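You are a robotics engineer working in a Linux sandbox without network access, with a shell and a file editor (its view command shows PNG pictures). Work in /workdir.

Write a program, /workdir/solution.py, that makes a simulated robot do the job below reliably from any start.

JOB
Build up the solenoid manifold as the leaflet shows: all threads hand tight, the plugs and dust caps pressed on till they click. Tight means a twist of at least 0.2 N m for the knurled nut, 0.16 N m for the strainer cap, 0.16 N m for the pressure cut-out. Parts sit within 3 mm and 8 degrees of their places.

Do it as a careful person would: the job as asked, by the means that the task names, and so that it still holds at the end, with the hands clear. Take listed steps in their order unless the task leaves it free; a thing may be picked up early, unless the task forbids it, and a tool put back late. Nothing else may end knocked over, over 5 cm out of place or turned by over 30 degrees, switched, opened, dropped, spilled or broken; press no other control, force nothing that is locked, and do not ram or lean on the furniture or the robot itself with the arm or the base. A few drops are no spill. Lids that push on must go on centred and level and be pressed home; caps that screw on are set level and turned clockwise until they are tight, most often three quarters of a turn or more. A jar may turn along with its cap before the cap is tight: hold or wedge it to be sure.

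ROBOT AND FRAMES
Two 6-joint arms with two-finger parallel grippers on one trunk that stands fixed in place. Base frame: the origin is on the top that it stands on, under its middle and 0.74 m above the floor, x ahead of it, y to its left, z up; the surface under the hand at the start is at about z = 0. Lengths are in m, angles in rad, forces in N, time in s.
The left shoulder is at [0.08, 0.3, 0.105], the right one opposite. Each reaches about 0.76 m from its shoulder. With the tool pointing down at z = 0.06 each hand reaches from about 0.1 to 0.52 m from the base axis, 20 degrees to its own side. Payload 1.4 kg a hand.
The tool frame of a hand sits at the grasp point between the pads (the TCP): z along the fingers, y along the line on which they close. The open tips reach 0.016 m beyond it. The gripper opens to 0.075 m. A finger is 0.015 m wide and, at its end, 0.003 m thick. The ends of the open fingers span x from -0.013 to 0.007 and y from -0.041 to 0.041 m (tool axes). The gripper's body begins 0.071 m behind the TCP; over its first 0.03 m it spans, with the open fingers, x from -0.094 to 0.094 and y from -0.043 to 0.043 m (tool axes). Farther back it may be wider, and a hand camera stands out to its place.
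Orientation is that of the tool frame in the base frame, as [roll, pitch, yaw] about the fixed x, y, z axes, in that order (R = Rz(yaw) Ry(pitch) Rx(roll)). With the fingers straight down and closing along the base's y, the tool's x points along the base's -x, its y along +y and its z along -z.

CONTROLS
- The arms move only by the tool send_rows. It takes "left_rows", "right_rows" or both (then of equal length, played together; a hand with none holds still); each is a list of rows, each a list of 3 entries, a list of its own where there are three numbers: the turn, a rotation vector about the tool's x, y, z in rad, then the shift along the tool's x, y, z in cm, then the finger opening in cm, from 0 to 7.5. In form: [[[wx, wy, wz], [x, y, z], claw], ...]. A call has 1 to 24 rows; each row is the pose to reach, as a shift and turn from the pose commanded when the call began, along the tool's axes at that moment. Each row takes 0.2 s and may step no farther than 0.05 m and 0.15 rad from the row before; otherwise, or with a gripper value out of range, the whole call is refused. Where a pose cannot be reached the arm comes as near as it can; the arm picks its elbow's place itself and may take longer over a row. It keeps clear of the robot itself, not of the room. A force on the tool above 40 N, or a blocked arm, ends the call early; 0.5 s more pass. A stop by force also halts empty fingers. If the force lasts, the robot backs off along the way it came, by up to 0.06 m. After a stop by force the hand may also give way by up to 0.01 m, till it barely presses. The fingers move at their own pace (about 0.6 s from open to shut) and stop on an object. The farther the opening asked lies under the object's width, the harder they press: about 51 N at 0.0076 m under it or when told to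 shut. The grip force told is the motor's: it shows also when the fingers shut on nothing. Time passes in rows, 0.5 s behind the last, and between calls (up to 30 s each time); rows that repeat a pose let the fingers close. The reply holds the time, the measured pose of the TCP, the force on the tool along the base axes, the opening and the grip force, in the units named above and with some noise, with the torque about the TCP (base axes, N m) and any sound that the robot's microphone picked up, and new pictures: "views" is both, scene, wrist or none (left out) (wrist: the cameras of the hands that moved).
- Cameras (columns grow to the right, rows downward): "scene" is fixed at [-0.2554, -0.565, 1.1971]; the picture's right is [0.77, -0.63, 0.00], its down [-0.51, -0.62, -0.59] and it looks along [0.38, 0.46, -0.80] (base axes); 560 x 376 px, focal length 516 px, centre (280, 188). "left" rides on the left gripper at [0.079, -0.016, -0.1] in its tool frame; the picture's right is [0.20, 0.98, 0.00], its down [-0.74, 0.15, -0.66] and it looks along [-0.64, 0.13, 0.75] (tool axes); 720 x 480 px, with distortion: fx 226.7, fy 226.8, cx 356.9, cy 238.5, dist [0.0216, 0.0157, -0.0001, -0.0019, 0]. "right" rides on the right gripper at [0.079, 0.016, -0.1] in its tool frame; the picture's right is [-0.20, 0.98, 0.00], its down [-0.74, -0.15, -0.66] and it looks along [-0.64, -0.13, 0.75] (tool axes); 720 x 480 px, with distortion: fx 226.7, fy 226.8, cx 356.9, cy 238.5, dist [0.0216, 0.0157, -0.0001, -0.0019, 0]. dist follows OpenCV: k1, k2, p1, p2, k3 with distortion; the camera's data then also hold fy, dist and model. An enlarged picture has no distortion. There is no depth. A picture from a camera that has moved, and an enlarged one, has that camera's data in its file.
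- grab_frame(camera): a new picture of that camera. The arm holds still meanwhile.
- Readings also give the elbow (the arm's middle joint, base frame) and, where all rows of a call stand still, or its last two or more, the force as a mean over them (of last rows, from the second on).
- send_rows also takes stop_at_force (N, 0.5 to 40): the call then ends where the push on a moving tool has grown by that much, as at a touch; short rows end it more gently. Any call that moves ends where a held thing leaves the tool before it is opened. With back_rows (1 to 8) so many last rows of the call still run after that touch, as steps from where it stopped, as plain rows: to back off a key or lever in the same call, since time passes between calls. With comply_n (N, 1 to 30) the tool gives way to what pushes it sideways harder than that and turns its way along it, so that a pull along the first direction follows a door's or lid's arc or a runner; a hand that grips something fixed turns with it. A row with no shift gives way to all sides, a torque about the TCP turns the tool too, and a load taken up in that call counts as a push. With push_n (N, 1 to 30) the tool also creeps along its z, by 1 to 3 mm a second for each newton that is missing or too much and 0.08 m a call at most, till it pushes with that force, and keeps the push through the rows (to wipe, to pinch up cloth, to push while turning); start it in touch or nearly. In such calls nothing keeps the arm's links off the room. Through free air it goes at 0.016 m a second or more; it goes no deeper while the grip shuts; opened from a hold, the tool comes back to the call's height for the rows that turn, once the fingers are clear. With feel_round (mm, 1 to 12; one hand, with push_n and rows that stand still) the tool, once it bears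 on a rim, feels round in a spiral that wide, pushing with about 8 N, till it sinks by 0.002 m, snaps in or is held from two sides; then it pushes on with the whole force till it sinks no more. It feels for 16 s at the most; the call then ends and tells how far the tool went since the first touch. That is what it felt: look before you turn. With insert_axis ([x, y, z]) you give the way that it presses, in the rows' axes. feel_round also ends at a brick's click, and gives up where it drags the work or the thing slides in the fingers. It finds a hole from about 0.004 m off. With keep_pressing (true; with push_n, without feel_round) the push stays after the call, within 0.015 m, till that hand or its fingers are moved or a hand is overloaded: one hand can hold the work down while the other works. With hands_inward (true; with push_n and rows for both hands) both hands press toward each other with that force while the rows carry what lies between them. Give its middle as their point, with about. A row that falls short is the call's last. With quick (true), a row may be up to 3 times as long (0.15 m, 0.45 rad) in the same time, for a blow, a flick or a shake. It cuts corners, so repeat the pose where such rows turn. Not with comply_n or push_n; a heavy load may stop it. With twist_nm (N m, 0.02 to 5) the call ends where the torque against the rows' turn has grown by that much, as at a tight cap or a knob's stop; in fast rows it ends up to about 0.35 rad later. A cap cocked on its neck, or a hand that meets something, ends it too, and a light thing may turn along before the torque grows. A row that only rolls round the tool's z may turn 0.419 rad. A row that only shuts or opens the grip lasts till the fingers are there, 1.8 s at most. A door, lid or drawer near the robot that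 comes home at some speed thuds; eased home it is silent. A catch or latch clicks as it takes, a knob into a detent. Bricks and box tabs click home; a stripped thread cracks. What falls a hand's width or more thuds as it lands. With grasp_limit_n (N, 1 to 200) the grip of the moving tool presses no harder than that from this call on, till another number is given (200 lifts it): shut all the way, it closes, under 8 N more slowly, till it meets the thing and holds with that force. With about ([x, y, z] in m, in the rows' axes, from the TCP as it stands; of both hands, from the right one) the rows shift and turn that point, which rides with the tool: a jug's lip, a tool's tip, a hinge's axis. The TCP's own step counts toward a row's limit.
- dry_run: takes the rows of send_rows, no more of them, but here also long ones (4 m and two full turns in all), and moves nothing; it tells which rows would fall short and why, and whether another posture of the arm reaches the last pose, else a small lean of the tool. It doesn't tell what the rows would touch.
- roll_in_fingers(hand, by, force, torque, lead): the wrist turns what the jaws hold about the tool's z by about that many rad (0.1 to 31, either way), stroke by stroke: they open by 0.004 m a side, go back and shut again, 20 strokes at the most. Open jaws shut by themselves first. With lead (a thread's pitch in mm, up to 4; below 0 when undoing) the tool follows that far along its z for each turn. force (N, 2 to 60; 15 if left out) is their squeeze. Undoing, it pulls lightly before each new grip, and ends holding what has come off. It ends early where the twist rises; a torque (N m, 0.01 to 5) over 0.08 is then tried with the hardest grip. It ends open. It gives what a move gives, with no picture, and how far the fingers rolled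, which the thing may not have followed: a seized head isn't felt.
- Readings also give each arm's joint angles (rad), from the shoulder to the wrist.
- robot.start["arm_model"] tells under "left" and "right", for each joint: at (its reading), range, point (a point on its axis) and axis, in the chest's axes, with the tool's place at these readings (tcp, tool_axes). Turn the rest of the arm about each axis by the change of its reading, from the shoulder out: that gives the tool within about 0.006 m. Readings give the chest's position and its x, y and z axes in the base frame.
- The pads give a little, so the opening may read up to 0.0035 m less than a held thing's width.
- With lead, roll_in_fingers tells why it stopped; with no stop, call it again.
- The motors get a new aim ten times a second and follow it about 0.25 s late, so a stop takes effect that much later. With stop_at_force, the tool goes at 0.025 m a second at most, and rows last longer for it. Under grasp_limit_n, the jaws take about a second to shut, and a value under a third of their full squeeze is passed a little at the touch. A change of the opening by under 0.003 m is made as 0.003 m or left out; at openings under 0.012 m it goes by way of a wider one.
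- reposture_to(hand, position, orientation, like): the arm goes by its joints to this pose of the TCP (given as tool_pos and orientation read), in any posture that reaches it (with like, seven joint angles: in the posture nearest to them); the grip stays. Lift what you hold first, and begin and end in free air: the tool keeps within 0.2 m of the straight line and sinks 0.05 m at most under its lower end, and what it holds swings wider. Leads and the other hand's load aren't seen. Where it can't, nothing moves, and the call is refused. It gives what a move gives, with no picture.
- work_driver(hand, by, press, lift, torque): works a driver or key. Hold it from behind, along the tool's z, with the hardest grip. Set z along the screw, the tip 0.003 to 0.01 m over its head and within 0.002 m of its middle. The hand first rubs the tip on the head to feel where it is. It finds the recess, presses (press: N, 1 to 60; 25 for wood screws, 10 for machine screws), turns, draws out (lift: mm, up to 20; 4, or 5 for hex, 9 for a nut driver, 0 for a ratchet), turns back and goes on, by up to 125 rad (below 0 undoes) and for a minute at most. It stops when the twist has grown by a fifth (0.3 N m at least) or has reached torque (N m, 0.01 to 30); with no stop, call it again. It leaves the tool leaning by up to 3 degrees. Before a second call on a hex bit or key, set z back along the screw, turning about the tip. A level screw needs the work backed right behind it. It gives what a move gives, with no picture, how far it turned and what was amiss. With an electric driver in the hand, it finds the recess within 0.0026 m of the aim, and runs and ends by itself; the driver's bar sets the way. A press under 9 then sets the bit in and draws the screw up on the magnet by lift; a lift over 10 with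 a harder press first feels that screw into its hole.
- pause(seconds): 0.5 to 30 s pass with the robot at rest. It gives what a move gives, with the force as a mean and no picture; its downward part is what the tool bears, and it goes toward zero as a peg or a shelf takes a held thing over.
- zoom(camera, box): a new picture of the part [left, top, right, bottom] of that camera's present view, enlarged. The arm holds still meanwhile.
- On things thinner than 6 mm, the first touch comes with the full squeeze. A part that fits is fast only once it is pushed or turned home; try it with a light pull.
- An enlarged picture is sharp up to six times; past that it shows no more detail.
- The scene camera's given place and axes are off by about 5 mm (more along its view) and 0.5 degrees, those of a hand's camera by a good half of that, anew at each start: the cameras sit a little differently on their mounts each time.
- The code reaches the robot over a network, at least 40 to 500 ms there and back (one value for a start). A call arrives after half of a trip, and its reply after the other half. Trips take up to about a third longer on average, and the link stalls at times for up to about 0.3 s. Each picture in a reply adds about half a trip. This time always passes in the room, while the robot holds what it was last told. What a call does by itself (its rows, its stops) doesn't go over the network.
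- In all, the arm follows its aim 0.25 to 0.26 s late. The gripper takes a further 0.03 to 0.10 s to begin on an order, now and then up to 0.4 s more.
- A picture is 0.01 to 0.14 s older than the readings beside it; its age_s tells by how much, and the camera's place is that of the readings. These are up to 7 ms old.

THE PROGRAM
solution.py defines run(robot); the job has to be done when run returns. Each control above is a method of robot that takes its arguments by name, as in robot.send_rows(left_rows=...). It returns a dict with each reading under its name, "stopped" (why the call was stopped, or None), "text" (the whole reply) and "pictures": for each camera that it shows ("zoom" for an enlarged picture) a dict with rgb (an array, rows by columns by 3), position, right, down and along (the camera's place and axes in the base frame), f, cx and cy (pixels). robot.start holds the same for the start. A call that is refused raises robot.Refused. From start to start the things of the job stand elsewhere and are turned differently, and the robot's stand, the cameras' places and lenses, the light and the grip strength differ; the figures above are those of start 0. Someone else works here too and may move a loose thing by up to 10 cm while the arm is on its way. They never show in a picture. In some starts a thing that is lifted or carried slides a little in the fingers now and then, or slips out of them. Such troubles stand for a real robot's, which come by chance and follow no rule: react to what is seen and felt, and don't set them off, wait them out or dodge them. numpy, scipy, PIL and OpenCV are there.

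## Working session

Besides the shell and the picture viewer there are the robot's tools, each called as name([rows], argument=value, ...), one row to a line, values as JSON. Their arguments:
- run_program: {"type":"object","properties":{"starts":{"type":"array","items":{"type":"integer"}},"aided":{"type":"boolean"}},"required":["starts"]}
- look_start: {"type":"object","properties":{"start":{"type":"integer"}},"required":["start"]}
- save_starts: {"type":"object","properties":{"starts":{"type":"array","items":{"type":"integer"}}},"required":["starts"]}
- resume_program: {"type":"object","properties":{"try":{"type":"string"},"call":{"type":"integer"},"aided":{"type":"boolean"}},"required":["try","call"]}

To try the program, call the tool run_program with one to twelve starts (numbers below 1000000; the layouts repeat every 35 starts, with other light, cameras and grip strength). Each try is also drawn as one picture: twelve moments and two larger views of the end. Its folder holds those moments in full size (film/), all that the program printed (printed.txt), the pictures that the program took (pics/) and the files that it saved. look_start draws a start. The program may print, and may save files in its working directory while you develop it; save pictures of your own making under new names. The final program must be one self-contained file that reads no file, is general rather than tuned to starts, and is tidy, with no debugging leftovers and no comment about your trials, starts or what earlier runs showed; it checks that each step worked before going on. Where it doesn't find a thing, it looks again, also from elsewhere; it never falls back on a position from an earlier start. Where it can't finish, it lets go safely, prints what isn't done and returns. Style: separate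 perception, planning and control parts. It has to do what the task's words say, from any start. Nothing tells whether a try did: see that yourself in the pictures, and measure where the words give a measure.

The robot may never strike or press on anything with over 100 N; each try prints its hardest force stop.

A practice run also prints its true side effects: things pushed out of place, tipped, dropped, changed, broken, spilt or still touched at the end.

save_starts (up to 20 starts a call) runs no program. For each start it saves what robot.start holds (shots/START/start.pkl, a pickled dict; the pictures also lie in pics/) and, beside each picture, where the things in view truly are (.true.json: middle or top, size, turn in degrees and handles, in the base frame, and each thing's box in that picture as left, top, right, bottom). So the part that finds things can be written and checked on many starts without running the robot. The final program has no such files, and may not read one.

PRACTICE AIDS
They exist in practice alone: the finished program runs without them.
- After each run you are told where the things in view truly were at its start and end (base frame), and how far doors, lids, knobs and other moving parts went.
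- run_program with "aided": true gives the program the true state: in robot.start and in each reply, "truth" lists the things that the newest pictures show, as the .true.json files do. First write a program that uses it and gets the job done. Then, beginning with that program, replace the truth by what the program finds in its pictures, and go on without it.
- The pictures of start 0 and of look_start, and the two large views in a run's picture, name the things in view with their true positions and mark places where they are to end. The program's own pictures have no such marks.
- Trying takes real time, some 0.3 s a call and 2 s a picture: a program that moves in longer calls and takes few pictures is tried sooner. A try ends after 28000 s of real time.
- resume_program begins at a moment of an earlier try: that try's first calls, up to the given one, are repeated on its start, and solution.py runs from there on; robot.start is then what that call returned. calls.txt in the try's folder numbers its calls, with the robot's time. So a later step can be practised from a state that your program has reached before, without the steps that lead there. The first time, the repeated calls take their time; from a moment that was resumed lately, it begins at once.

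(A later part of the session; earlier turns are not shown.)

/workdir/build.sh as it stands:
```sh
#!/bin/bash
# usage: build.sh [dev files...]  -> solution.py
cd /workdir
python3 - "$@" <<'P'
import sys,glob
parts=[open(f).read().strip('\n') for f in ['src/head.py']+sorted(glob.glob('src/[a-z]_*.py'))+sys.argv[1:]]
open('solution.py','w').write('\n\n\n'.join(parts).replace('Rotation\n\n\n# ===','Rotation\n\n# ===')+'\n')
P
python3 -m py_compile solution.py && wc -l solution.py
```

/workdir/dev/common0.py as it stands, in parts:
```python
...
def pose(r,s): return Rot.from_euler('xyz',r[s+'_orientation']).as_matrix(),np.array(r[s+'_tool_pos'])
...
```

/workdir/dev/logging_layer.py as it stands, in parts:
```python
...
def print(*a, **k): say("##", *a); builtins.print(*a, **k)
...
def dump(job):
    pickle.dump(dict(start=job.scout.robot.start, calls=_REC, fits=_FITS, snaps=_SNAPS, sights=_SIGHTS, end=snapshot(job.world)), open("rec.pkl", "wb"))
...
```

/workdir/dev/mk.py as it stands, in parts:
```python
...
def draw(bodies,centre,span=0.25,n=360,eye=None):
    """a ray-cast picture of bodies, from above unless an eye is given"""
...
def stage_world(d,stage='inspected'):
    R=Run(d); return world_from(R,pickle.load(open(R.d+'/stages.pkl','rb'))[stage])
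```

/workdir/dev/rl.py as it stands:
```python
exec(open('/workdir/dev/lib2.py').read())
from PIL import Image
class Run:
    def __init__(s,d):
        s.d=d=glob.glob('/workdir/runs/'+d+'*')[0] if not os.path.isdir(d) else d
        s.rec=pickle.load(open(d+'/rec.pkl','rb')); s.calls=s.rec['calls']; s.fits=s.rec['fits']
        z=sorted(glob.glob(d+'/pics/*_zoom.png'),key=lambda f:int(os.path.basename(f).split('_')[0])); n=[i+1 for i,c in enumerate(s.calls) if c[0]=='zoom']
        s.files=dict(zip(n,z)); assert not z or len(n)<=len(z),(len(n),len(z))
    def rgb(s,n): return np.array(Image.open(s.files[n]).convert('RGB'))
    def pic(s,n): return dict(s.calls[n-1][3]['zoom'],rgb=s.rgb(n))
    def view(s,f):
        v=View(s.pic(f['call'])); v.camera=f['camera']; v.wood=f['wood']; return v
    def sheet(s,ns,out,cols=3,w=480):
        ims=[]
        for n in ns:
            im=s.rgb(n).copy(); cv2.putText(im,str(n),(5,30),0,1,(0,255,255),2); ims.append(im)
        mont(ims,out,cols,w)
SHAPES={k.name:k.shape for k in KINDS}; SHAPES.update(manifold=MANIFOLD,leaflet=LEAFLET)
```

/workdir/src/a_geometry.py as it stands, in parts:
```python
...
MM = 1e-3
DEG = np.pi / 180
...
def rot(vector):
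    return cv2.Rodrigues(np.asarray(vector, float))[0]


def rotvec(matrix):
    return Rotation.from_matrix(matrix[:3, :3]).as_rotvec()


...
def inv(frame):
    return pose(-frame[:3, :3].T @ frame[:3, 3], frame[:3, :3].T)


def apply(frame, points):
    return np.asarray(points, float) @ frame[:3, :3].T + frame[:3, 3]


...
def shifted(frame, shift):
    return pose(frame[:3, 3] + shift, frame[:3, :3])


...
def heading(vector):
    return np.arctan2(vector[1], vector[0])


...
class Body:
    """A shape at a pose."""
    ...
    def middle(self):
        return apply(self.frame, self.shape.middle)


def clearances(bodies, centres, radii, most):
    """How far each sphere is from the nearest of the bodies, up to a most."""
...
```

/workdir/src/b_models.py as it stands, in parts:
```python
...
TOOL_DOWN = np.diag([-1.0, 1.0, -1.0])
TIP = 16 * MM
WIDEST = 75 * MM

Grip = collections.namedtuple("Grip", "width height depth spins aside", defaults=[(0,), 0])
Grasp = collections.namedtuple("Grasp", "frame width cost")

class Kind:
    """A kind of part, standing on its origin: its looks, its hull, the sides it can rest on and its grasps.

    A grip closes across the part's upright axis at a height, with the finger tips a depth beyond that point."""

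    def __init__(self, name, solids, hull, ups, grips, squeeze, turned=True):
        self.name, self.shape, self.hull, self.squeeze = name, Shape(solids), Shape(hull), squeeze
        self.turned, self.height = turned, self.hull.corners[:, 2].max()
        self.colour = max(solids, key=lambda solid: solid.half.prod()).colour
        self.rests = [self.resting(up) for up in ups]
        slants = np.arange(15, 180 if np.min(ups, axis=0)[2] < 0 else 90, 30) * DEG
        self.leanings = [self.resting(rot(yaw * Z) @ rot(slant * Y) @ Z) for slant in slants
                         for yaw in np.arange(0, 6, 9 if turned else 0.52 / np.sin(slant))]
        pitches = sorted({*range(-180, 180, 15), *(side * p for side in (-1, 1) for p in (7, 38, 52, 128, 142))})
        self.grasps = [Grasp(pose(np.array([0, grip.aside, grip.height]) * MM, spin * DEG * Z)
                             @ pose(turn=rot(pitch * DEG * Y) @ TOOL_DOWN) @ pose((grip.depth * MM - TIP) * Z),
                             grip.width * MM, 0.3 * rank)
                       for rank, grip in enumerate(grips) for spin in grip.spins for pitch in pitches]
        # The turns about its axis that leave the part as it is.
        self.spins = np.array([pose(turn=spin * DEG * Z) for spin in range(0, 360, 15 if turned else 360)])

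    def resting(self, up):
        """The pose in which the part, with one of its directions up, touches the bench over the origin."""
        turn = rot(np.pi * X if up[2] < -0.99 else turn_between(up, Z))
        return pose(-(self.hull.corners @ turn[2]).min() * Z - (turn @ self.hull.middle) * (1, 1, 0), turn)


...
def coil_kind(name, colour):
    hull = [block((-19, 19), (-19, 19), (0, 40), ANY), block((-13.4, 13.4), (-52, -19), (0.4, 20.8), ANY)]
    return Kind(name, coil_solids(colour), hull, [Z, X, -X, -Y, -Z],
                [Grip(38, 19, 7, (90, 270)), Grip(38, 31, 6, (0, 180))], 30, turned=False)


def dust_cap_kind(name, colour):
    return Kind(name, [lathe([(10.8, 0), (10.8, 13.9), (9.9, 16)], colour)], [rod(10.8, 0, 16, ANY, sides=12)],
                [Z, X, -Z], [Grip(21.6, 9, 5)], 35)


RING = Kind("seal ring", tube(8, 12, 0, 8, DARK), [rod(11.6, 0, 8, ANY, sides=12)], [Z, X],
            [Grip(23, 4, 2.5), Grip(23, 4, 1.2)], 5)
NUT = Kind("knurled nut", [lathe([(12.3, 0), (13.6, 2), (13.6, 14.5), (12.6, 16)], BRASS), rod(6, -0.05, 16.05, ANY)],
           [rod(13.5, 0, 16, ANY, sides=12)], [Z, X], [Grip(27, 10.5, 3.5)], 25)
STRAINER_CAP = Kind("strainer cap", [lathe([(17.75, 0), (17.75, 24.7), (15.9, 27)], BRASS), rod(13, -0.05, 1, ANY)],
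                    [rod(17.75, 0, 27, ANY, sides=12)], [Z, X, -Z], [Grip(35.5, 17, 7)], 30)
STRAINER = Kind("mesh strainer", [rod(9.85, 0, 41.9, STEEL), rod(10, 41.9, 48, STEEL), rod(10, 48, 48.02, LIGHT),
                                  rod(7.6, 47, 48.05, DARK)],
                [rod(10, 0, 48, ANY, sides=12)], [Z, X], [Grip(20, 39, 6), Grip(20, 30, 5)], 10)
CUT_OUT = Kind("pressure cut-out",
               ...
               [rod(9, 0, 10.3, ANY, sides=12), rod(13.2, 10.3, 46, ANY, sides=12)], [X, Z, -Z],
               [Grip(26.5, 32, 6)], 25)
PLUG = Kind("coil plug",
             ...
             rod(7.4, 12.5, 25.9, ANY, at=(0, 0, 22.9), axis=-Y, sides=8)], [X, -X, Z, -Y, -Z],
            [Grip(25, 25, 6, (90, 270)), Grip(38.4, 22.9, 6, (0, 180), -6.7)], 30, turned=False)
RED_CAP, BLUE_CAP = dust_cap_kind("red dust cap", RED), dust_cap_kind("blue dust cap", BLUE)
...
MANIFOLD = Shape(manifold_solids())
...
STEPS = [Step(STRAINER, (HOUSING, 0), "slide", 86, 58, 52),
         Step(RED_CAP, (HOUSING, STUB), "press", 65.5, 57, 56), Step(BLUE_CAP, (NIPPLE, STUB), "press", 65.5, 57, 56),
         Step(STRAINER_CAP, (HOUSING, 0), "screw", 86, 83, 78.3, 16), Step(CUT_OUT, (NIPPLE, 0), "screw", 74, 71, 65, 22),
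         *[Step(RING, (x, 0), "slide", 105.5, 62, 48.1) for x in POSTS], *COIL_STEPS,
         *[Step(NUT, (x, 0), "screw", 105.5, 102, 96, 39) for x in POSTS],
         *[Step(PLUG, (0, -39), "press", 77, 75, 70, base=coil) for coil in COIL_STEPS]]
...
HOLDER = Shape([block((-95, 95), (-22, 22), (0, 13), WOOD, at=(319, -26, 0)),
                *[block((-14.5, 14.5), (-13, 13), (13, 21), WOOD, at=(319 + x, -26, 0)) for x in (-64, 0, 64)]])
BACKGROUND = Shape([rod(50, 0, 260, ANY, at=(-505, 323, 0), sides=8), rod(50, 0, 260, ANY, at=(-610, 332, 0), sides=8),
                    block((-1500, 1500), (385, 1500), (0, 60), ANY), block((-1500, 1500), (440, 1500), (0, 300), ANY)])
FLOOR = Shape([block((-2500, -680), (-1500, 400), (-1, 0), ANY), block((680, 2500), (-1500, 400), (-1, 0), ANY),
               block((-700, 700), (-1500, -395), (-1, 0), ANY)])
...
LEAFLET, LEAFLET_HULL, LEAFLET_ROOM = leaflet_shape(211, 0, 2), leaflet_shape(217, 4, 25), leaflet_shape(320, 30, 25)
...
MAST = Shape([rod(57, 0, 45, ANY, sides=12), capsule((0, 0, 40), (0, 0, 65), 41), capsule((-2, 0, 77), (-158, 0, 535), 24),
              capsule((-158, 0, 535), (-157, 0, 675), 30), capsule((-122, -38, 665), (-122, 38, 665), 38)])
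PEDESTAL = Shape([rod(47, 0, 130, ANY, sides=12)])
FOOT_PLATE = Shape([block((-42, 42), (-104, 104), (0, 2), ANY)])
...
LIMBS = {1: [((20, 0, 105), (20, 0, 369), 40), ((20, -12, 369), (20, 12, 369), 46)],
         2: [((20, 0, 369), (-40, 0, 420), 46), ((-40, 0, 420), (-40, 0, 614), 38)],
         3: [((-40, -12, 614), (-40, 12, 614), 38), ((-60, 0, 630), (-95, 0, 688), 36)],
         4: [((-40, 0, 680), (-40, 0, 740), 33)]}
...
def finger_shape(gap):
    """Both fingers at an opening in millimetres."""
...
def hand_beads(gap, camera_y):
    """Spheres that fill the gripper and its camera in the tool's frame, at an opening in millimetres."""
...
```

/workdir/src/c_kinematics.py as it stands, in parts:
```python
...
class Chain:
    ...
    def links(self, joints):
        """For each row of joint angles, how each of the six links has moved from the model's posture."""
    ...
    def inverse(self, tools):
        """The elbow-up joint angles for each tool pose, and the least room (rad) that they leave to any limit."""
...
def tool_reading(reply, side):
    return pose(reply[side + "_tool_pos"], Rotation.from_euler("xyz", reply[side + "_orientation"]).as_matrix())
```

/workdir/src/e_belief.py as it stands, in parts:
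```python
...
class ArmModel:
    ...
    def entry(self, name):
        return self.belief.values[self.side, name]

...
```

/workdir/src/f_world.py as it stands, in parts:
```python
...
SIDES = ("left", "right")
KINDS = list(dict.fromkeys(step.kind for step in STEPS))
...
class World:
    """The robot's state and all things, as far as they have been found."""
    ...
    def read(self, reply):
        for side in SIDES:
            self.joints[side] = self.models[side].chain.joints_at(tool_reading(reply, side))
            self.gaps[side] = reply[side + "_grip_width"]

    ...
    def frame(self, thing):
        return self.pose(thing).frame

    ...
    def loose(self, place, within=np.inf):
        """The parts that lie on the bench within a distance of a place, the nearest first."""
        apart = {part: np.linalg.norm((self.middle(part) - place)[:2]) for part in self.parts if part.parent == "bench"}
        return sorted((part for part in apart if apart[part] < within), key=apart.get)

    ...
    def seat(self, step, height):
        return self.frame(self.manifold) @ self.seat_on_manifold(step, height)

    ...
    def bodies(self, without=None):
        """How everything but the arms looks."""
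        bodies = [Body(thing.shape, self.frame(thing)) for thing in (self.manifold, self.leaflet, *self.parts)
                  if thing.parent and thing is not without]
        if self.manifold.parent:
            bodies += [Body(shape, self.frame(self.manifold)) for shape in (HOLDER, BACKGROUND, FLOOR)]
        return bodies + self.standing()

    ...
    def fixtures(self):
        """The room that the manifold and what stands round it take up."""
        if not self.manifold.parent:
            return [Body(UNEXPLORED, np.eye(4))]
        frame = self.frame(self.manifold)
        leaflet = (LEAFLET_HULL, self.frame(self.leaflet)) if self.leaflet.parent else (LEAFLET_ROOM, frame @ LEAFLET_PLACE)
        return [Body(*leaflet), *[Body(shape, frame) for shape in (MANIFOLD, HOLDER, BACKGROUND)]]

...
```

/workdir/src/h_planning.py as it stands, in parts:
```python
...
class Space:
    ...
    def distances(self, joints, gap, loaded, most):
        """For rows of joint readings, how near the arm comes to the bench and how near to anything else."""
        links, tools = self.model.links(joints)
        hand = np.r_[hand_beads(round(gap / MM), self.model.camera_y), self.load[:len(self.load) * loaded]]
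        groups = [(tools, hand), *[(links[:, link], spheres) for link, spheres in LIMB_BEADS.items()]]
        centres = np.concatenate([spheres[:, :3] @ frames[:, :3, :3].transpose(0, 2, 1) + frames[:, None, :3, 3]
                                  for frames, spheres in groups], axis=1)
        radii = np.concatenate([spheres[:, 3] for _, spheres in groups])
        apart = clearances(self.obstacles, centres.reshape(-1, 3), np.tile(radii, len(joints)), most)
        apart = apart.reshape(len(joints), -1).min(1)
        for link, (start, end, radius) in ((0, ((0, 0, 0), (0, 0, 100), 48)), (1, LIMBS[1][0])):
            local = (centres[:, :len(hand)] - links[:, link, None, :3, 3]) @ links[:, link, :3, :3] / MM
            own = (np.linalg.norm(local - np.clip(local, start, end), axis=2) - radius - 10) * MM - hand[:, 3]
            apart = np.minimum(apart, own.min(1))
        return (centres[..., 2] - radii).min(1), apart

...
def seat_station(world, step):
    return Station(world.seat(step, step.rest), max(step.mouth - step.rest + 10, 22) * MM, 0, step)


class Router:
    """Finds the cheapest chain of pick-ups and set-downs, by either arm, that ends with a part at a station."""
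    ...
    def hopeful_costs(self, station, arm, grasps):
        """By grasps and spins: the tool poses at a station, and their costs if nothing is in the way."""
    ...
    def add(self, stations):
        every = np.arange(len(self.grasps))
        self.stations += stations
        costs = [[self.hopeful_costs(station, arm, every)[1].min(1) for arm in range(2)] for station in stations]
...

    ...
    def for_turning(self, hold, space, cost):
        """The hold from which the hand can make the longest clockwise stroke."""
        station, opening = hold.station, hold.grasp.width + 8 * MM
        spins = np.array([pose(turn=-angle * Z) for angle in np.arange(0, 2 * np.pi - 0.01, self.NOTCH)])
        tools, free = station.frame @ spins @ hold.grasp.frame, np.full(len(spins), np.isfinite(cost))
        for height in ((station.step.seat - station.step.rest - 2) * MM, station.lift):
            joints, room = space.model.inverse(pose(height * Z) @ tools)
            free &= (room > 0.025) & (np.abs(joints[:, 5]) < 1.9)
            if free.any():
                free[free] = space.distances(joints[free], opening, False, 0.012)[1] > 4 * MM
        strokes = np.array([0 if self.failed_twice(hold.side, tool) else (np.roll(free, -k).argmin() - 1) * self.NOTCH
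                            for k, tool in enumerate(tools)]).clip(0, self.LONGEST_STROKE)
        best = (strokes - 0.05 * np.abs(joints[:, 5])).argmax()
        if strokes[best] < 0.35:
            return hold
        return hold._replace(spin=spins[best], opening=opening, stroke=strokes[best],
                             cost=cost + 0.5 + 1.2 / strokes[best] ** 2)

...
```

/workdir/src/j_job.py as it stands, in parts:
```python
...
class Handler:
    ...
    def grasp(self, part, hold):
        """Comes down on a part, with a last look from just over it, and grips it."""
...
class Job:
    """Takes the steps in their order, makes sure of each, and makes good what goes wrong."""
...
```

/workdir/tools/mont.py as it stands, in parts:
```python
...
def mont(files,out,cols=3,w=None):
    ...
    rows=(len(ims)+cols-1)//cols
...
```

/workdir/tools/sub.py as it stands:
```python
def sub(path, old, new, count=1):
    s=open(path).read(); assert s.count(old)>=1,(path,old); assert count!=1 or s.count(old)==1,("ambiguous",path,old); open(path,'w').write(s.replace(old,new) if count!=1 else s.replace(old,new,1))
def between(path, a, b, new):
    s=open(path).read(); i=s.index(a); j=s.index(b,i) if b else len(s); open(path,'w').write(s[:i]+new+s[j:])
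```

View /tmp/cases.png

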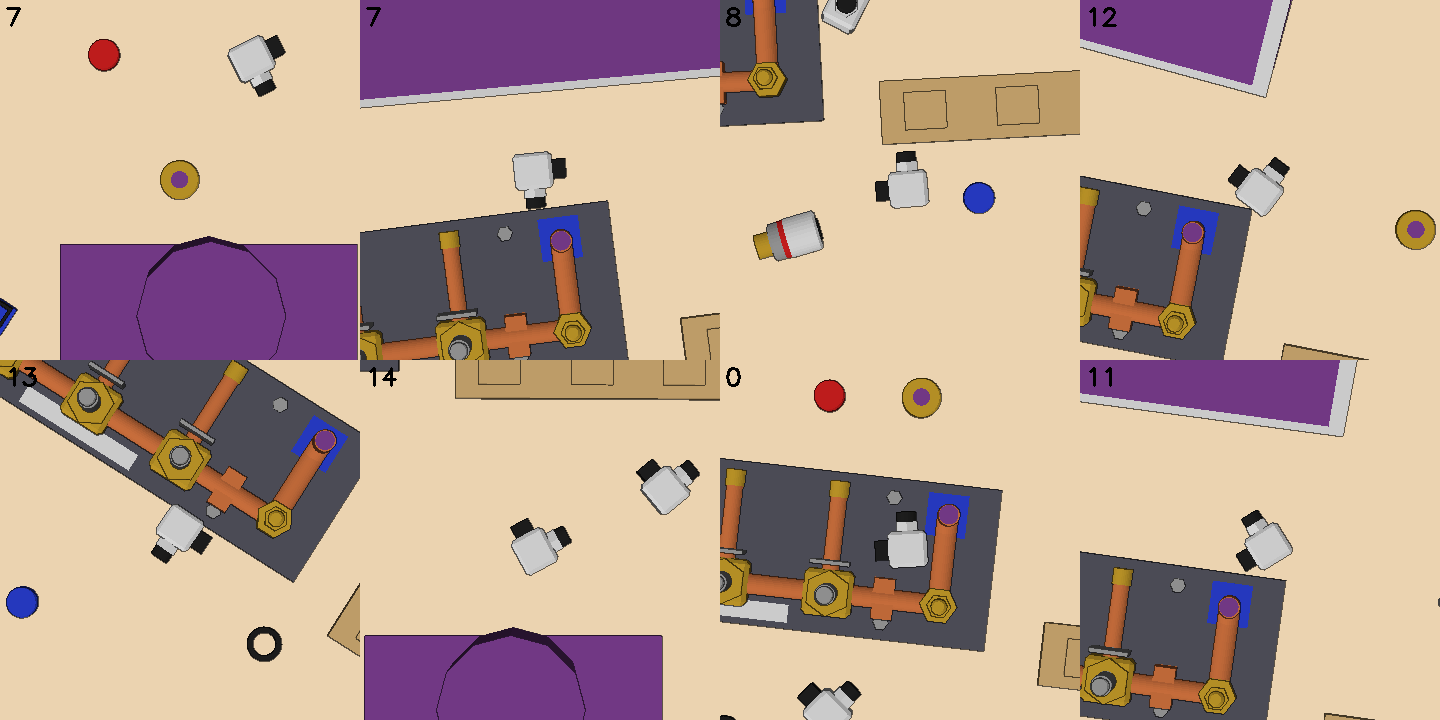

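```bash
cd /workdir && cat >> dev/mk.py <<'E'
def why(w,p,step=None,top=6):
    """for the hopeful holds at the part's place (or seat): what is nearest"""
    r=Router(w,p)
    if step: r.add([seat_station(w,step)])
    st=r.stations[-1]; rows=[]
    names={id(MANIFOLD):'manifold',id(HOLDER):'holder',id(LEAFLET_HULL):'leaflet',id(MAST):'mast',id(PEDESTAL):'pedestal',id(FOOT_PLATE):'foot',**{id(k.hull):k.name for k in KINDS}}
    for arm in range(2):
        sp=r.spaces[arm]; tools,costs=r.hopeful_costs(st,arm,np.arange(len(r.grasps)))
        for g,s in np.argwhere(np.isfinite(costs)):
            J=sp.model.inverse(np.array([shifted(tools[g,s],h*Z) for h in np.linspace(0,st.lift,5)]))[0]; op=r.grasps[g].width+6*MM
            ab,ap=sp.distances(J,op,False,0.012); rows.append((min(ap.min(),0.02),arm,g,s,ab.min(),J,op,tools[g,s]))
    rows.sort(key=lambda x:-x[0]); print(p.kind.name,(w.middle(p)/MM).round(),'hopeful',len(rows))
    for ap,arm,g,s,ab,J,op,t in rows[:top]:
        sp=r.spaces[arm]; O=sp.obstacles; res=[]
        for b in [None]+O:
            sp.obstacles=[b] if b else []; d=sp.distances(J,op,False,0.012)[1]; res.append((d.min(),names.get(id(b.shape),'arm') if b else 'self',int(d.argmin())))
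        sp.obstacles=O; best=min(res,key=lambda x:x[0]+(x[1]!='self')*1e-6)
        print('  ',SIDES[arm][0],'w%.0f'%(r.grasps[g].width/MM),'tilt %.0f'%(np.arccos(-t[2,2])/DEG*np.sign(t[2,0])),'J',J[0].round(2),'apart %.1f above %.1f'%(ap/MM,ab/MM),best[1:])
    return rows
def part_at(w,p): return w.loose(np.r_[p,0]*MM)[0]
E
cat > /tmp/t3.py <<'E'
exec(open('/workdir/dev/mk.py').read())
for st,p in [(7,(147,-280)),(7,(450,-259)),(8,(278,-299)),(12,(461,70)),(13,(301,184)),(14,(169,-319)),(0,(358,46)),(2,(555,518)),(12,(527,642))]:
    w=stage_world('runs/024_start%d'%st if st else 'runs/021_start0'); print(st,end=' '); why(w,part_at(w,p),top=3)
print(w.models['left'].chain.limits.round(2).tolist(), w.models['left'].chain.base)
E
python3 /tmp/t3.py
```

```text
7 knurled nut [ 147. -280.    8.] hopeful 132
   r w27 tilt 30 J [-0.45 -0.01  2.48  1.09  1.39  0.36] apart -8.5 above 4.0 ('self', 0)
   r w27 tilt 30 J [-0.28  0.03  2.44  1.1   1.42  0.28] apart -8.6 above 4.0 ('self', 0)
   l w27 tilt -45 J [ 1.31  0.9   1.07  0.53  1.04 -0.63] apart -9.5 above 3.5 ('arm', 4)
7 coil plug [ 450. -259.   12.] hopeful 16
   r w38 tilt 0 J [ 0.22  0.46  1.64  0.95  1.54 -1.4 ] apart -1.4 above 6.6 ('manifold', 0)
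   r w38 tilt 15 J [ 0.33  0.53  1.61  0.98  1.8  -1.27] apart -2.9 above 5.0 ('manifold', 0)
   r w38 tilt -30 J [0.23 0.49 1.61 1.04 2.06 1.79] apart -3.7 above 4.3 ('manifold', 0)
8 coil plug [ 278. -299.   12.] hopeful 14
   r w38 tilt -15 J [ 0.02 -0.13  2.34  0.93  1.84  1.48] apart -0.6 above 5.2 ('holder', 0)
   r w38 tilt -15 J [-0.01 -0.12  2.33  0.97  1.32 -1.7 ] apart -0.7 above 5.2 ('holder', 0)
   r w38 tilt 0 J [ 0.2  -0.11  2.35  0.92  1.58 -1.48] apart -0.7 above 6.6 ('holder', 0)
12 coil plug [461.  70.  12.] hopeful 14
   l w38 tilt 0 J [0.46 0.82 1.06 1.21 1.55 1.36] apart -1.4 above 6.6 ('manifold', 0)
   l w38 tilt -0 J [ 0.65  0.78  1.13  1.18  1.55 -1.59] apart -1.4 above 6.6 ('manifold', 0)
   l w38 tilt -15 J [0.56 0.77 1.12 1.18 1.81 1.45] apart -1.8 above 5.2 ('manifold', 0)
13 coil plug [301. 184.  13.] hopeful 17
   l w38 tilt -15 J [ 0.42  0.09  2.11  1.01  1.31 -1.73] apart -3.6 above 5.3 ('manifold', 0)
   r w38 tilt -38 J [1.16 0.64 1.44 0.29 1.68 0.08] apart -4.1 above 3.9 ('manifold', 0)
   l w38 tilt -38 J [0.7  0.11 2.16 0.97 2.22 1.73] apart -4.1 above 3.9 ('manifold', 0)
14 coil plug [ 169. -319.   12.] hopeful 11
   r w38 tilt 30 J [ 0.19  0.17  2.32  1.18  1.73 -0.3 ] apart -5.8 above 3.9 ('self', 0)
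   r w38 tilt 38 J [ 0.21  0.32  2.25  1.24  1.75 -0.26] apart -10.7 above 3.0 ('holder', 0)
   r w38 tilt 15 J [ 0.13 -0.12  2.45  1.08  1.67 -0.39] apart -16.5 above 5.0 ('self', 0)
0 coil plug [358.  46.  20.] hopeful 11
   r w38 tilt -30 J [ 0.75  0.51  1.56  0.7   1.14 -0.79] apart -3.0 above 12.3 ('manifold', 0)
   r w38 tilt -38 J [ 0.71  0.45  1.7   0.53  1.02 -0.79] apart -3.0 above 11.9 ('manifold', 0)
   l w38 tilt 0 J [ 0.8   0.64  1.33  1.16  1.56 -0.77] apart -5.3 above 14.6 ('manifold', 0)
2 seal ring [555. 518.   4.] hopeful 0
12 seal ring [527. 642.   4.] hopeful 0
[[-2.58, 3.02], [-1.54, 2.06], [0.03, 3.05], [-1.54, 1.54], [0.03, 3.11], [-2.06, 2.06]] [0.06   0.3001]
```

```bash
cd /workdir; cat > /tmp/t3.py <<'E'
exec(open('/workdir/dev/mk.py').read())
for st in (8,10,9,14):
    w=stage_world('runs/024_start%d'%st)
    for step in STEPS[11:14]:
      for side in SIDES:
        m=w.models[side]; S=w.seat(step,0); d=S[:2,3]-m.chain.base
        if not 0.37<np.linalg.norm(d)<0.43: continue
        out=[]
        for tilt in (0,7,15):
            T=np.array([pose(S[:3,3]+(h+10.5)*MM*Z,rot(heading(d)*Z)@rot(-tilt*DEG*Y)@TOOL_DOWN)@pose((3.5*MM-TIP)*Z) for h in (96,102,116,124)])
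            out.append(str(m.inverse(T)[1].round(2)))
        print(st,step.place,side,'%.3f'%np.linalg.norm(d),*out,'off',m.entry('offset').round(3))
E
python3 /tmp/t3.py
```

```text
8 (-72, 0) left 0.398 [-0.05 -0.09 -0.18 -0.25] [0.14 0.12 0.05 0.01] [0.37 0.35 0.29 0.25] off [-0.005 -0.005  0.002 -0.03  -0.001 -0.033]
8 (-72, 0) right 0.416 [-0.22 -1.   -1.   -1.  ] [ 0.09  0.06 -0.02 -0.07] [0.35 0.32 0.26 0.22] off [-0.002 -0.    -0.016  0.003 -0.008  0.022]
10 (-72, 0) left 0.429 [-1. -1. -1. -1.] [-0.05 -0.04 -0.24 -1.  ] [0.26 0.23 0.16 0.12] off [ 0.011 -0.004 -0.014 -0.052  0.028  0.017]
10 (-72, 0) right 0.395 [-0.05 -0.09 -0.18 -0.25] [ 0.12  0.1   0.03 -0.01] [0.35 0.33 0.27 0.23] off [ 0.002 -0.009  0.005 -0.051  0.018 -0.021]
9 (-72, 0) left 0.393 [-0.03 -0.07 -0.15 -0.21] [0.18 0.15 0.09 0.05] [0.4  0.37 0.31 0.28] off [-0.001 -0.002 -0.011  0.019 -0.002  0.042]
9 (-72, 0) right 0.409 [-0.05 -0.08 -0.17 -0.23] [0.17 0.15 0.08 0.04] [0.4  0.37 0.31 0.28] off [-0.001 -0.004 -0.001  0.052  0.023  0.011]
9 (0, 0) right 0.373 [ 0.08  0.06 -0.01 -0.04] [0.26 0.23 0.17 0.14] [0.45 0.42 0.37 0.33] off [-0.001 -0.004 -0.001  0.052  0.023  0.011]
14 (-72, 0) right 0.423 [-1. -1. -1. -1.] [ 0.06  0.03 -0.05 -0.11] [0.33 0.31 0.24 0.2 ] off [-0.004 -0.008 -0.004 -0.01  -0.003  0.027]
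14 (0, 0) left 0.423 [-0.23 -1.   -1.   -1.  ] [ 0.1   0.07 -0.01 -0.06] [0.35 0.33 0.26 0.23] off [-0.002  0.002 -0.007  0.019 -0.01  -0.068]
```

```bash
cd /workdir && python3 - <<'E'
import sys; sys.path.insert(0,'tools')
from sub import *
p='src/b_models.py'
sub(p,'''Grip = collections.namedtuple("Grip", "width height depth spins aside", defaults=[(0,), 0])
''','''# A grip closes through a point at a height on the part's axis (or aside from it), with the finger tips a depth beyond
# that point, which lies a lead ahead of their middle. Its turns (degrees) take the part's y axis to the line of closing.
ALONG_X, ALONG_Y, ALONG_Z = (90 * Z, 270 * Z), (0 * Z, 180 * Z), (90 * X, 270 * X)
Grip = collections.namedtuple("Grip", "width height depth turns cost aside lead", defaults=[ALONG_Y[:1], 0, 0, 0])
''')
sub(p,'''    """A kind of part, standing on its origin: its looks, its hull, the sides it can rest on and its grasps.

    A grip closes across the part's upright axis at a height, with the finger tips a depth beyond that point."""
''','''    """A kind of part, standing on its origin: its looks, its hull, the sides it can rest on and its grasps."""
''')
sub(p,'''for p in (7, 38, 52, 128, 142))})
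        self.grasps = [Grasp(pose(np.array([0, grip.aside, grip.height]) * MM, spin * DEG * Z)
                             @ pose(turn=rot(pitch * DEG * Y) @ TOOL_DOWN) @ pose((grip.depth * MM - TIP) * Z),
                             grip.width * MM, 0.3 * rank)
                       for rank, grip in enumerate(grips) for spin in grip.spins for pitch in pitches]''',
'''for p in (7, 22, 38, 52, 128, 142))})
        self.grasps = [Grasp(pose(np.array([0, grip.aside, grip.height]) * MM, turn * DEG)
                             @ pose(turn=rot(pitch * DEG * Y) @ TOOL_DOWN)
                             @ pose((-grip.lead * MM, 0, grip.depth * MM - TIP)), grip.width * MM, grip.cost)
                       for grip in grips for turn in grip.turns for pitch in pitches]''')
sub(p,'[Grip(38, 19, 7, (90, 270)), Grip(38, 31, 6, (0, 180))]','[Grip(38, 19, 7, ALONG_X), Grip(38, 31, 6, ALONG_Y, 0.3), Grip(38, 31, 4, ALONG_X, 0.6)]')
sub(p,'[Grip(21.6, 9, 5)], 35)','[Grip(21.6, 9, 5), Grip(21.6, 12, 2, cost=1)], 35)')
sub(p,'[Grip(23, 4, 2.5), Grip(23, 4, 1.2)], 5)','[Grip(23, 4, 2.5), Grip(23, 3.5, 0.3, cost=0.4, lead=3.5)], 5)')
sub(p,'[Z, X], [Grip(27, 10.5, 3.5)], 25)','[Z, X], [Grip(27, 10.5, 3.5), Grip(27, 12, 2, cost=2)], 25)')
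sub(p,'[Grip(35.5, 17, 7)], 30)','[Grip(35.5, 17, 7), Grip(35.5, 20, 3, cost=1)], 30)')
sub(p,'[Grip(20, 39, 6), Grip(20, 30, 5)]','[Grip(20, 39, 6), Grip(20, 30, 5, cost=0.3)]')
sub(p,'[Grip(26.5, 32, 6)], 25)','[Grip(26.5, 32, 6), Grip(26.5, 32, 3, cost=1), Grip(46, 23, 2, ALONG_Z, 1)], 25)')
sub(p,'''[Grip(25, 25, 6, (90, 270)), Grip(38.4, 22.9, 6, (0, 180), -6.7)], 30, turned=False)''',
'''[Grip(25, 25, 6, ALONG_X), Grip(38.4, 22.9, 6, ALONG_Y, 0.3, -6.7), Grip(36, 18, 5, ALONG_Z, 0.3),
             Grip(38.4, 22.9, 1.5, ALONG_Y, 1.2, -6.7), Grip(36, 18, -2, ALONG_Z, 1.2)], 30, turned=False)''')
p='src/h_planning.py'
sub(p,'''        tools, free = station.frame @ spins @ hold.grasp.frame, np.full(len(spins), np.isfinite(cost))
        for height in ((station.step.seat - station.step.rest - 2) * MM, station.lift):''','''        tools, free = station.frame @ spins @ hold.grasp.frame, np.full(len(spins), np.isfinite(cost))
        for height in ((station.step.seat - station.step.rest) * MM, station.lift):''')
sub(p,'opening, False, 0.012)[1] > 4 * MM','opening, False, 0.012)[1] > 3.5 * MM')
E
cat > dev/selfcol.py <<'E'
def run(robot):
    job = Job(robot); w = job.world; side = "right"; m = w.models[side]; chain = m.chain
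    now = tool_reading(robot.start, side); rng = np.random.default_rng(1); out = []
    while len(out) < 260:
        r, tilt, roll = rng.uniform(0.06, 0.17), rng.uniform(-20, 45), rng.uniform(-115, 115) * (rng.random() < 0.7)
        T = pose((chain.base[0] + r, chain.base[1], rng.uniform(0.025, 0.07)), rot(roll * DEG * Z) @ rot(tilt * DEG * Y) @ TOOL_DOWN)
        J, room = chain.inverse(T)
        if room[0] < 0.03: continue
        step = inv(now) @ T
        try: text = robot.dry_run(right_rows=[[rotvec(step).tolist(), (100 * step[:3, 3]).tolist(), 4.0]])["text"]
        except robot.Refused as e: text = "REFUSED " + str(e)
        out.append((r, tilt, roll, T, J[0], text))
    pickle.dump((robot.start, out), open("selfcol.pkl", "wb"))
E
./build.sh dev/logging_layer.py dev/selfcol.py
(python3 dev/plan_sim.py runs/021_start0 runs/024_start{1,2,3,7,8,9} > /tmp/a.txt 2>&1 &  python3 dev/plan_sim.py runs/024_start{10,11,12,13,14,15} > /tmp/b.txt 2>&1; wait); cat /tmp/a.txt /tmp/b.txt | cut -c1-260
```

```text
2521 solution.py
021_start0 moves 22 cpu 26
  16 coil plug NO PLAN at [358.  46.  20.] pick None seat l(0.291 0.172) t0 o4 c0.8
024_start1 moves 28 cpu 20
  9 blue coil l(0.580 0.514) t-37 o9 c1.4 | l(0.342 0.171) t-38 o4 c4.3
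024_start2 moves 26 cpu 13

024_start3 moves 20 cpu 9
  17 coil plug MISSING
024_start7 moves 26 cpu 23
  3 clear coil plug: r(0.454 -0.259) t-14 o9 c1.4 | r(0.463 -0.354) t-14 o9 c0.7
  12 knurled nut l(0.155 -0.272) t-52 o9 c4.2 | l(0.204 -0.196) t-51 o9 c3.2 | r(0.205 -0.207) t-7 o9 c0.4 | r(0.320 -0.064) t-7 o4 c1.1 s2.7
024_start8 moves 25 cpu 16
  1 mesh strainer l(0.575 0.210) t30 o9 c1.5 | l(0.332 0.092) t29 o4 c4.1
  11 red coil MISSING
024_start9 moves 26 cpu 21

024_start10 moves 26 cpu 15
  5 clear coil plug: r(0.300 -0.202) t0 o9 c1.5 | r(0.242 -0.312) t0 o9 c0.6
024_start11 moves 27 cpu 23
  3 clear coil plug: l(0.459 0.041) t-14 o3 c2.4 | l(0.272 0.212) t-15 o9 c0.9
  5 clear coil plug: l(0.288 0.078) t-52 o5 c4.4 | l(0.152 -0.056) t38 o9 c2.0
024_start12 moves 25 cpu 33
  3 clear coil plug: l(0.453 0.076) t-14 o9 c1.4 | l(0.241 0.155) t-14 o9 c0.7
  11 red coil MISSING
  14 knurled nut l(0.480 -0.098) t-37 o9 c1.5 | l(0.375 0.195) t-38 o4 c4.5 s2.7
024_start13 moves 26 cpu 20
  1 clear coil plug: l(0.386 0.335) t-44 o5 c3.1 | l(0.219 0.407) t45 o9 c2.3
  5 clear coil plug: l(0.301 0.184) t-38 o3 c2.6 | l(0.228 0.255) t-38 o9 c1.2
  17 coil plug l(0.135 -0.095) t-45 o3 c4.3 | l(0.198 0.187) t45 o9 c2.3 | l(0.210 0.187) t-7 o9 c0.3 | l(0.322 0.206) t-7 o4 c0.9
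024_start14 moves 24 cpu 31

024_start15 moves 22 cpu 13
```

run_program(starts=[7], aided=true)

```text
start 7: the program ran to its end; ended at 69 s after 260 calls; force stops 0; side effects: none; picture: runs/025_start7/film.png
truly, at the start (base frame, m): seal ring middle [0.104, 0.0, 0.004], turned -85.0 degrees; valve coil middle [0.063, -0.133, 0.02], turned -33.0 degrees; valve coil middle [0.224, 0.316, 0.02], turned -169.0 degrees; seal ring middle [0.161, -0.012, 0.004], turned -9.0 degrees; valve coil middle [0.234, 0.215, 0.02], turned 106.0 degrees; mesh strainer middle [0.229, 0.11, 0.024], turned 137.0 degrees; knurled nut middle [0.291, -0.522, 0.008], turned 103.0 degrees; coil plug middle [0.231, -0.338, 0.013], turned -107.0 degrees; knurled nut middle [0.511, -0.527, 0.008], turned 128.0 degrees; coil plug middle [0.285, -0.445, 0.013], turned -20.0 degrees; knurled nut middle [0.146, -0.286, 0.008], turned -26.0 degrees; coil plug middle [0.454, -0.26, 0.013], turned -128.0 degrees; strainer cap middle [0.11, 0.197, 0.014], turned -178.0 degrees; pressure cut-out middle [0.429, -0.43, 0.013], turned 11.0 degrees; dust cap middle [0.236, -0.228, 0.008], turned 7.0 degrees; dust cap middle [0.228, -0.548, 0.008], turned -12.0 degrees
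truly, at the end (base frame, m): seal ring middle [0.104, 0.0, 0.004], turned -85.0 degrees; valve coil middle [0.063, -0.133, 0.02], turned -33.0 degrees; valve coil middle [0.224, 0.316, 0.02], turned -169.0 degrees; seal ring middle [0.161, -0.012, 0.004], turned -9.0 degrees; valve coil middle [0.234, 0.215, 0.02], turned 106.0 degrees; mesh strainer middle [0.229, 0.11, 0.024], turned 137.0 degrees; knurled nut middle [0.291, -0.522, 0.008], turned 103.0 degrees; coil plug middle [0.231, -0.338, 0.013], turned -107.0 degrees; knurled nut middle [0.511, -0.527, 0.008], turned 128.0 degrees; coil plug middle [0.285, -0.445, 0.013], turned -20.0 degrees; knurled nut middle [0.146, -0.286, 0.008], turned -26.0 degrees; coil plug middle [0.454, -0.26, 0.013], turned -128.0 degrees; strainer cap middle [0.11, 0.197, 0.014], turned -178.0 degrees; pressure cut-out middle [0.429, -0.43, 0.013], turned 11.0 degrees; dust cap middle [0.236, -0.228, 0.008], turned 7.0 degrees; dust cap middle [0.228, -0.548, 0.008], turned -12.0 degrees
```

```bash
cd /workdir && cat > /tmp/t4.py <<'E'
exec(open('/workdir/dev/mk.py').read())
import re
start,out=pickle.load(open('runs/025_start7/selfcol.pkl','rb'))
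C=collections.Counter(re.sub(r'[-\d.]+','#',o[5]) for o in out)
for k,v in C.most_common(): print(v,k[:400])
w=World(start); ch=w.models['right'].chain; foot=w.models['right'].foot
rows=[]
for r,tilt,roll,T,J,text in out:
    L=ch.links(J[None])[0]@foot; hand=hand_beads(40,16); c=apply(T,hand[:,:3]); d=[]
    for link,(s,e,rad) in ((0,((0,0,0),(0,0,100),48)),(1,LIMBS[1][0])):
        loc=apply(inv(L[link]),c)/MM; x=np.linalg.norm(loc-np.clip(loc,s,e),axis=1)-rad-hand[:,3]/MM; d.append((x.min(),(hand[x.argmin(),:3]/MM).round(),loc[x.argmin()].round()))
    rows.append((min(d[0][0],d[1][0]),'short' in text and 'No row' not in text and 'itself' in text,r,tilt,roll,d,text))
pickle.dump(rows,open('/tmp/sc.pkl','wb'))
E
python3 /tmp/t4.py
```

```text
121 every row is in reach
101 right hand would fall short: row # (row #: the arm would meet the robot's body; short by # m and # rad; no clear posture reaches the last pose from here; it does with the tool turned by [#, #, #] rad about the base axes)
38 right hand would fall short: row # (row #: the arm would meet the robot's body; short by # m and # rad; no clear posture reaches the last pose from here)
```

```bash
cd /workdir && cat > /tmp/t5.py <<'E'
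import pickle,numpy as np
rows=pickle.load(open('/tmp/sc.pkl','rb')); rows.sort(key=lambda r:r[0])
print(' '.join('%.0f%s'%(r[0],'+' if 'every' in r[6] else '-') for r in rows if -25<r[0]<25))
for r in rows:
    ok='every' in r[6]
    if (ok and r[0]<0) or (not ok and r[0]>0): print(ok,'r%.0f t%.0f roll%.0f'%(r[2]*1000,r[3],r[4]),[('%.0f'%d[0],d[1].astype(int).tolist(),d[2].astype(int).tolist()) for d in r[5]])
E
python3 /tmp/t5.py | cut -c1-900
```

```text
-25- -24- -24- -23- -23- -23- -22- -22- -22- -22- -22- -21- -21- -21- -21- -20- -19- -19- -19- -19- -18- -18- -18- -18- -18- -17- -17- -17- -16- -16- -16- -16- -15- -15- -15- -14- -14- -14- -13- -13- -12- -12- -10- -10- -10- -10- -9- -9- -9- -9- -8- -8- -8- -8- -6+ -6- -6- -6+ -5- -5- -4- -4- -3+ -3- -3- -3+ -3+ -2+ -2+ -2- -2- -2- -2- -2- -2- -1- -1- -0+ -0+ 1+ 1- 2+ 2- 2+ 2+ 2+ 2- 2- 3- 3+ 3+ 3+ 3- 3+ 4- 4+ 4+ 4- 5+ 5+ 5+ 5+ 6- 7- 7- 8+ 8- 9+ 9+ 9+ 12+ 13+ 13+ 14+ 15+ 15+ 15+ 15- 16+ 16+ 16+ 16+ 16+ 16- 16- 16+ 17+ 17+ 17- 18+ 18+ 19+ 19+ 20- 20- 21+ 21+ 21+ 21+ 22+ 22+ 22+ 22+ 22- 22+ 22+ 24+ 24+ 24+ 24+ 25+
True r91 t42 roll36 [('19', [6, 21, 14], [66, -17, 41]), ('-6', [83, 16, -108], [71, -16, 198])]
True r108 t19 roll-0 [('40', [83, 16, -108], [64, 16, 185]), ('-6', [83, 16, -108], [72, 16, 180])]
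True r91 t39 roll3 [('29', [6, 21, 14], [76, 18, 25]), ('-3', [83, 16, -108], [75, 13, 186])]
True r83 t44 roll0 [('23', [6, -21, 14], [69, -21, 21]), ('-3', [83, 16, -108], [75, 16, 186])]
True r115 t18 roll8 [('50', [83, 16, -108], [68, 5, 196]), ('-3', [83, 16, -108], [77, 5, 190])]
True r93 t33 roll-8 [('30', [6, -21, 14], [79, -14, 29]), ('-2', [83, 16, -108], [72, 24, 182])]
True r112 t22 roll-0 [('39', [83, 16, -108], [75, 16, 174]), ('-2', [83, 16, -108], [75, 16, 174])]
True r143 t-2 roll-0 [('26', [83, 16, -108], [56, 16, 174]), ('-0', [85, 16, -114], [77, 16, 164])]
True r111 t24 roll-0 [('46', [83, 16, -108], [80, 16, 180]), ('-0', [83, 16, -108], [78, 16, 182])]
False r111 t-3 roll107 [('12', [-33, 34, -50], [72, -4, 86]), ('1', [-39, 28, -76], [70, 0, 75])]
False r92 t27 roll-84 [('7', [-3, -34, -50], [61, 26, 84]), ('2', [-3, -34, -50], [56, 26, 76])]
False r167 t-9 roll26 [('13', [85, 16, -114], [67, -33, 129]), ('2', [85, 16, -114], [73, -33, 112])]
False r89 t38 roll93 [('2', [-3, 34, -50], [54, -30, 63]), ('5', [85, 16, -114], [39, -62, 168])]
False r77 t42 roll-79 [('3', [2, -26, -20], [45, 34, 48]), ('9', [-3, -34, -50], [67, 16, 72])]
False r90 t17 roll70 [('11', [-3, 34, -50], [68, -14, 85]), ('3', [-3, 34, -50], [59, -14, 70])]
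False r106 t23 roll-100 [('12', [-3, -34, -50], [56, 42, 112]), ('4', [-13, -34, -50], [60, 35, 91])]
False r109 t-10 roll-100 [('17', [-23, -34, -50], [74, 1, 120]), ('4', [-23, -34, -50], [71, 1, 83])]
False r93 t-3 roll-38 [('16', [83, 16, -108], [21, 71, 138]), ('6', [-8, -28, -76], [75, -10, 74])]
False r112 t-9 roll86 [('18', [-3, 34, -50], [76, -14, 76]), ('7', [-8, 28, -76], [68, -14, 66])]
False r101 t1 roll50 [('22', [-3, 34, -50], [81, 4, 106]), ('7', [83, 16, -108], [52, -59, 157])]
False r122 t1 roll111 [('21', [-43, 34, -50], [79, -1, 114]), ('8', [-43, 34, -50], [73, -1, 77])]
False r111 t25 roll83 [('25', [-3, 34, -50], [78, -32, 101]), ('15', [-3, 34, -50], [75, -32, 88])]
False r97 t25 roll-65 [('23', [6, -21, 14], [59, 42, 32]), ('16', [-3, -34, -50], [80, 14, 77])]
False r102 t24 roll-68 [('27', [-3, -34, -50], [84, 17, 94]), ('16', [-3, -34, -50], [81, 17, 83])]
False r125 t13 roll-106 [('26', [-23, -34, -50], [80, 31, 92]), ('17', [-23, -28, -76], [85, 28, 82])]
False r127 t-18 roll-72 [('32', [-3, -34, -50], [91, -5, 99]), ('20', [-3, -34, -50], [74, -5, 60])]
False r128 t-19 roll103 [('32', [-43, 34, -50], [87, 24, 108]), ('20', [-43, 34, -50], [80, 24, 75])]
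False r112 t37 roll-83 [('30', [-3, -34, -50], [83, 34, 87]), ('22', [-3, -34, -50], [82, 34, 87])]
```

```bash
cd /workdir && python3 - <<'E'
import sys; sys.path.insert(0,'tools')
from sub import *
p='src/h_planning.py'
sub(p,'''        for link, (start, end, radius) in ((0, ((0, 0, 0), (0, 0, 100), 48)), (1, LIMBS[1][0])):
            local = (centres[:, :len(hand)] - links[:, link, None, :3, 3]) @ links[:, link, :3, :3] / MM
            own = (np.linalg.norm(local - np.clip(local, start, end), axis=2) - radius - 10) * MM - hand[:, 3]
            apart = np.minimum(apart, own.min(1))
''','''        # The robot keeps its hand, as wide as when open, off its own shoulder and upper arm.
        hand = hand_beads(round(WIDEST / MM), self.model.camera_y)
        for link, (start, end, radius) in ((0, ((0, 0, 0), (0, 0, 100), 48)), (1, LIMBS[1][0])):
            frames = np.linalg.inv(links[:, link]) @ tools
            local = (hand[:, :3] @ frames[:, :3, :3].transpose(0, 2, 1) + frames[:, None, :3, 3]) / MM
            own = (np.linalg.norm(local - np.clip(local, start, end), axis=2) - radius) * MM - hand[:, 3]
            apart = np.minimum(apart, own.min(1))
''')
E
cat > /tmp/t3.py <<'E'
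exec(open('/workdir/dev/mk.py').read())
w=stage_world('runs/021_start0'); p=part_at(w,(358,46)); rows=why(w,p,top=8)
print((inv(w.frame(w.manifold))@w.frame(p)).round(4))
ims=[]
for row in rows[:1]+[r for r in rows if r[1]==0][:1]:
    B=[b for b in w.bodies() if b.shape not in (FLOOR,BACKGROUND,LEAFLET)]+[Body(finger_shape(round(row[6]/MM)),row[7])]; c=w.middle(p)
    hb=hand_beads(round(row[6]/MM),16); d=clearances(w.fixtures(),apply(row[7],hb[:,:3]),hb[:,3],0.01); k=np.argsort(d)[:4]
    print((d[k]/MM).round(1),(apply(inv(w.frame(w.manifold))@row[7],hb[k,:3])/MM).round().tolist())
    ims+=[draw(B,c,0.16,400),draw(B,c,0.16,400,eye=c+(0.0,0.5,0.5))]
mont(ims,'/tmp/cases.png',4,400)
E
python3 /tmp/t3.py
```

```text
coil plug [358.  46.  20.] hopeful 44
   r w38 tilt -30 J [ 0.75  0.5   1.56  0.71  1.13 -0.8 ] apart -1.3 above 16.2 ('manifold', 0)
   r w38 tilt -30 J [ 0.75  0.51  1.56  0.7   1.14 -0.79] apart -3.0 above 12.3 ('manifold', 0)
   l w38 tilt 0 J [ 0.8   0.64  1.32  1.17  1.56 -0.77] apart -3.0 above 19.1 ('manifold', 0)
   r w38 tilt -38 J [ 0.71  0.45  1.7   0.53  1.02 -0.79] apart -3.0 above 11.9 ('manifold', 0)
   r w38 tilt -38 J [ 0.7   0.44  1.7   0.54  1.02 -0.8 ] apart -3.1 above 15.5 ('manifold', 0)
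   l w38 tilt -15 J [ 0.72  0.45  1.61  0.89  1.37 -0.84] apart -4.7 above 17.6 ('manifold', 0)
   r w38 tilt -15 J [ 0.83  0.67  1.25  1.03  1.34 -0.77] apart -5.0 above 17.6 ('manifold', 0)
   l w36 tilt -30 J [0.83 0.26 1.89 0.63 1.96 0.77] apart -5.0 above 19.2 ('manifold', 0)
[[ 0.0003  0.1699  0.9855  0.1009]
 [-0.     -0.9855  0.1699  0.0321]
 [ 1.     -0.0001 -0.0003  0.0205]
 [ 0.      0.      0.      1.    ]]
[-1.3 -0.5 -0.3 -0.2] [[146.0, 13.0, 71.0], [153.0, 14.0, 67.0], [140.0, 20.0, 35.0], [149.0, 10.0, 83.0]]
[-3.  -1.3 -1.1  0.3] [[143.0, 21.0, 34.0], [145.0, 13.0, 74.0], [139.0, 21.0, 29.0], [145.0, 73.0, 47.0]]
```

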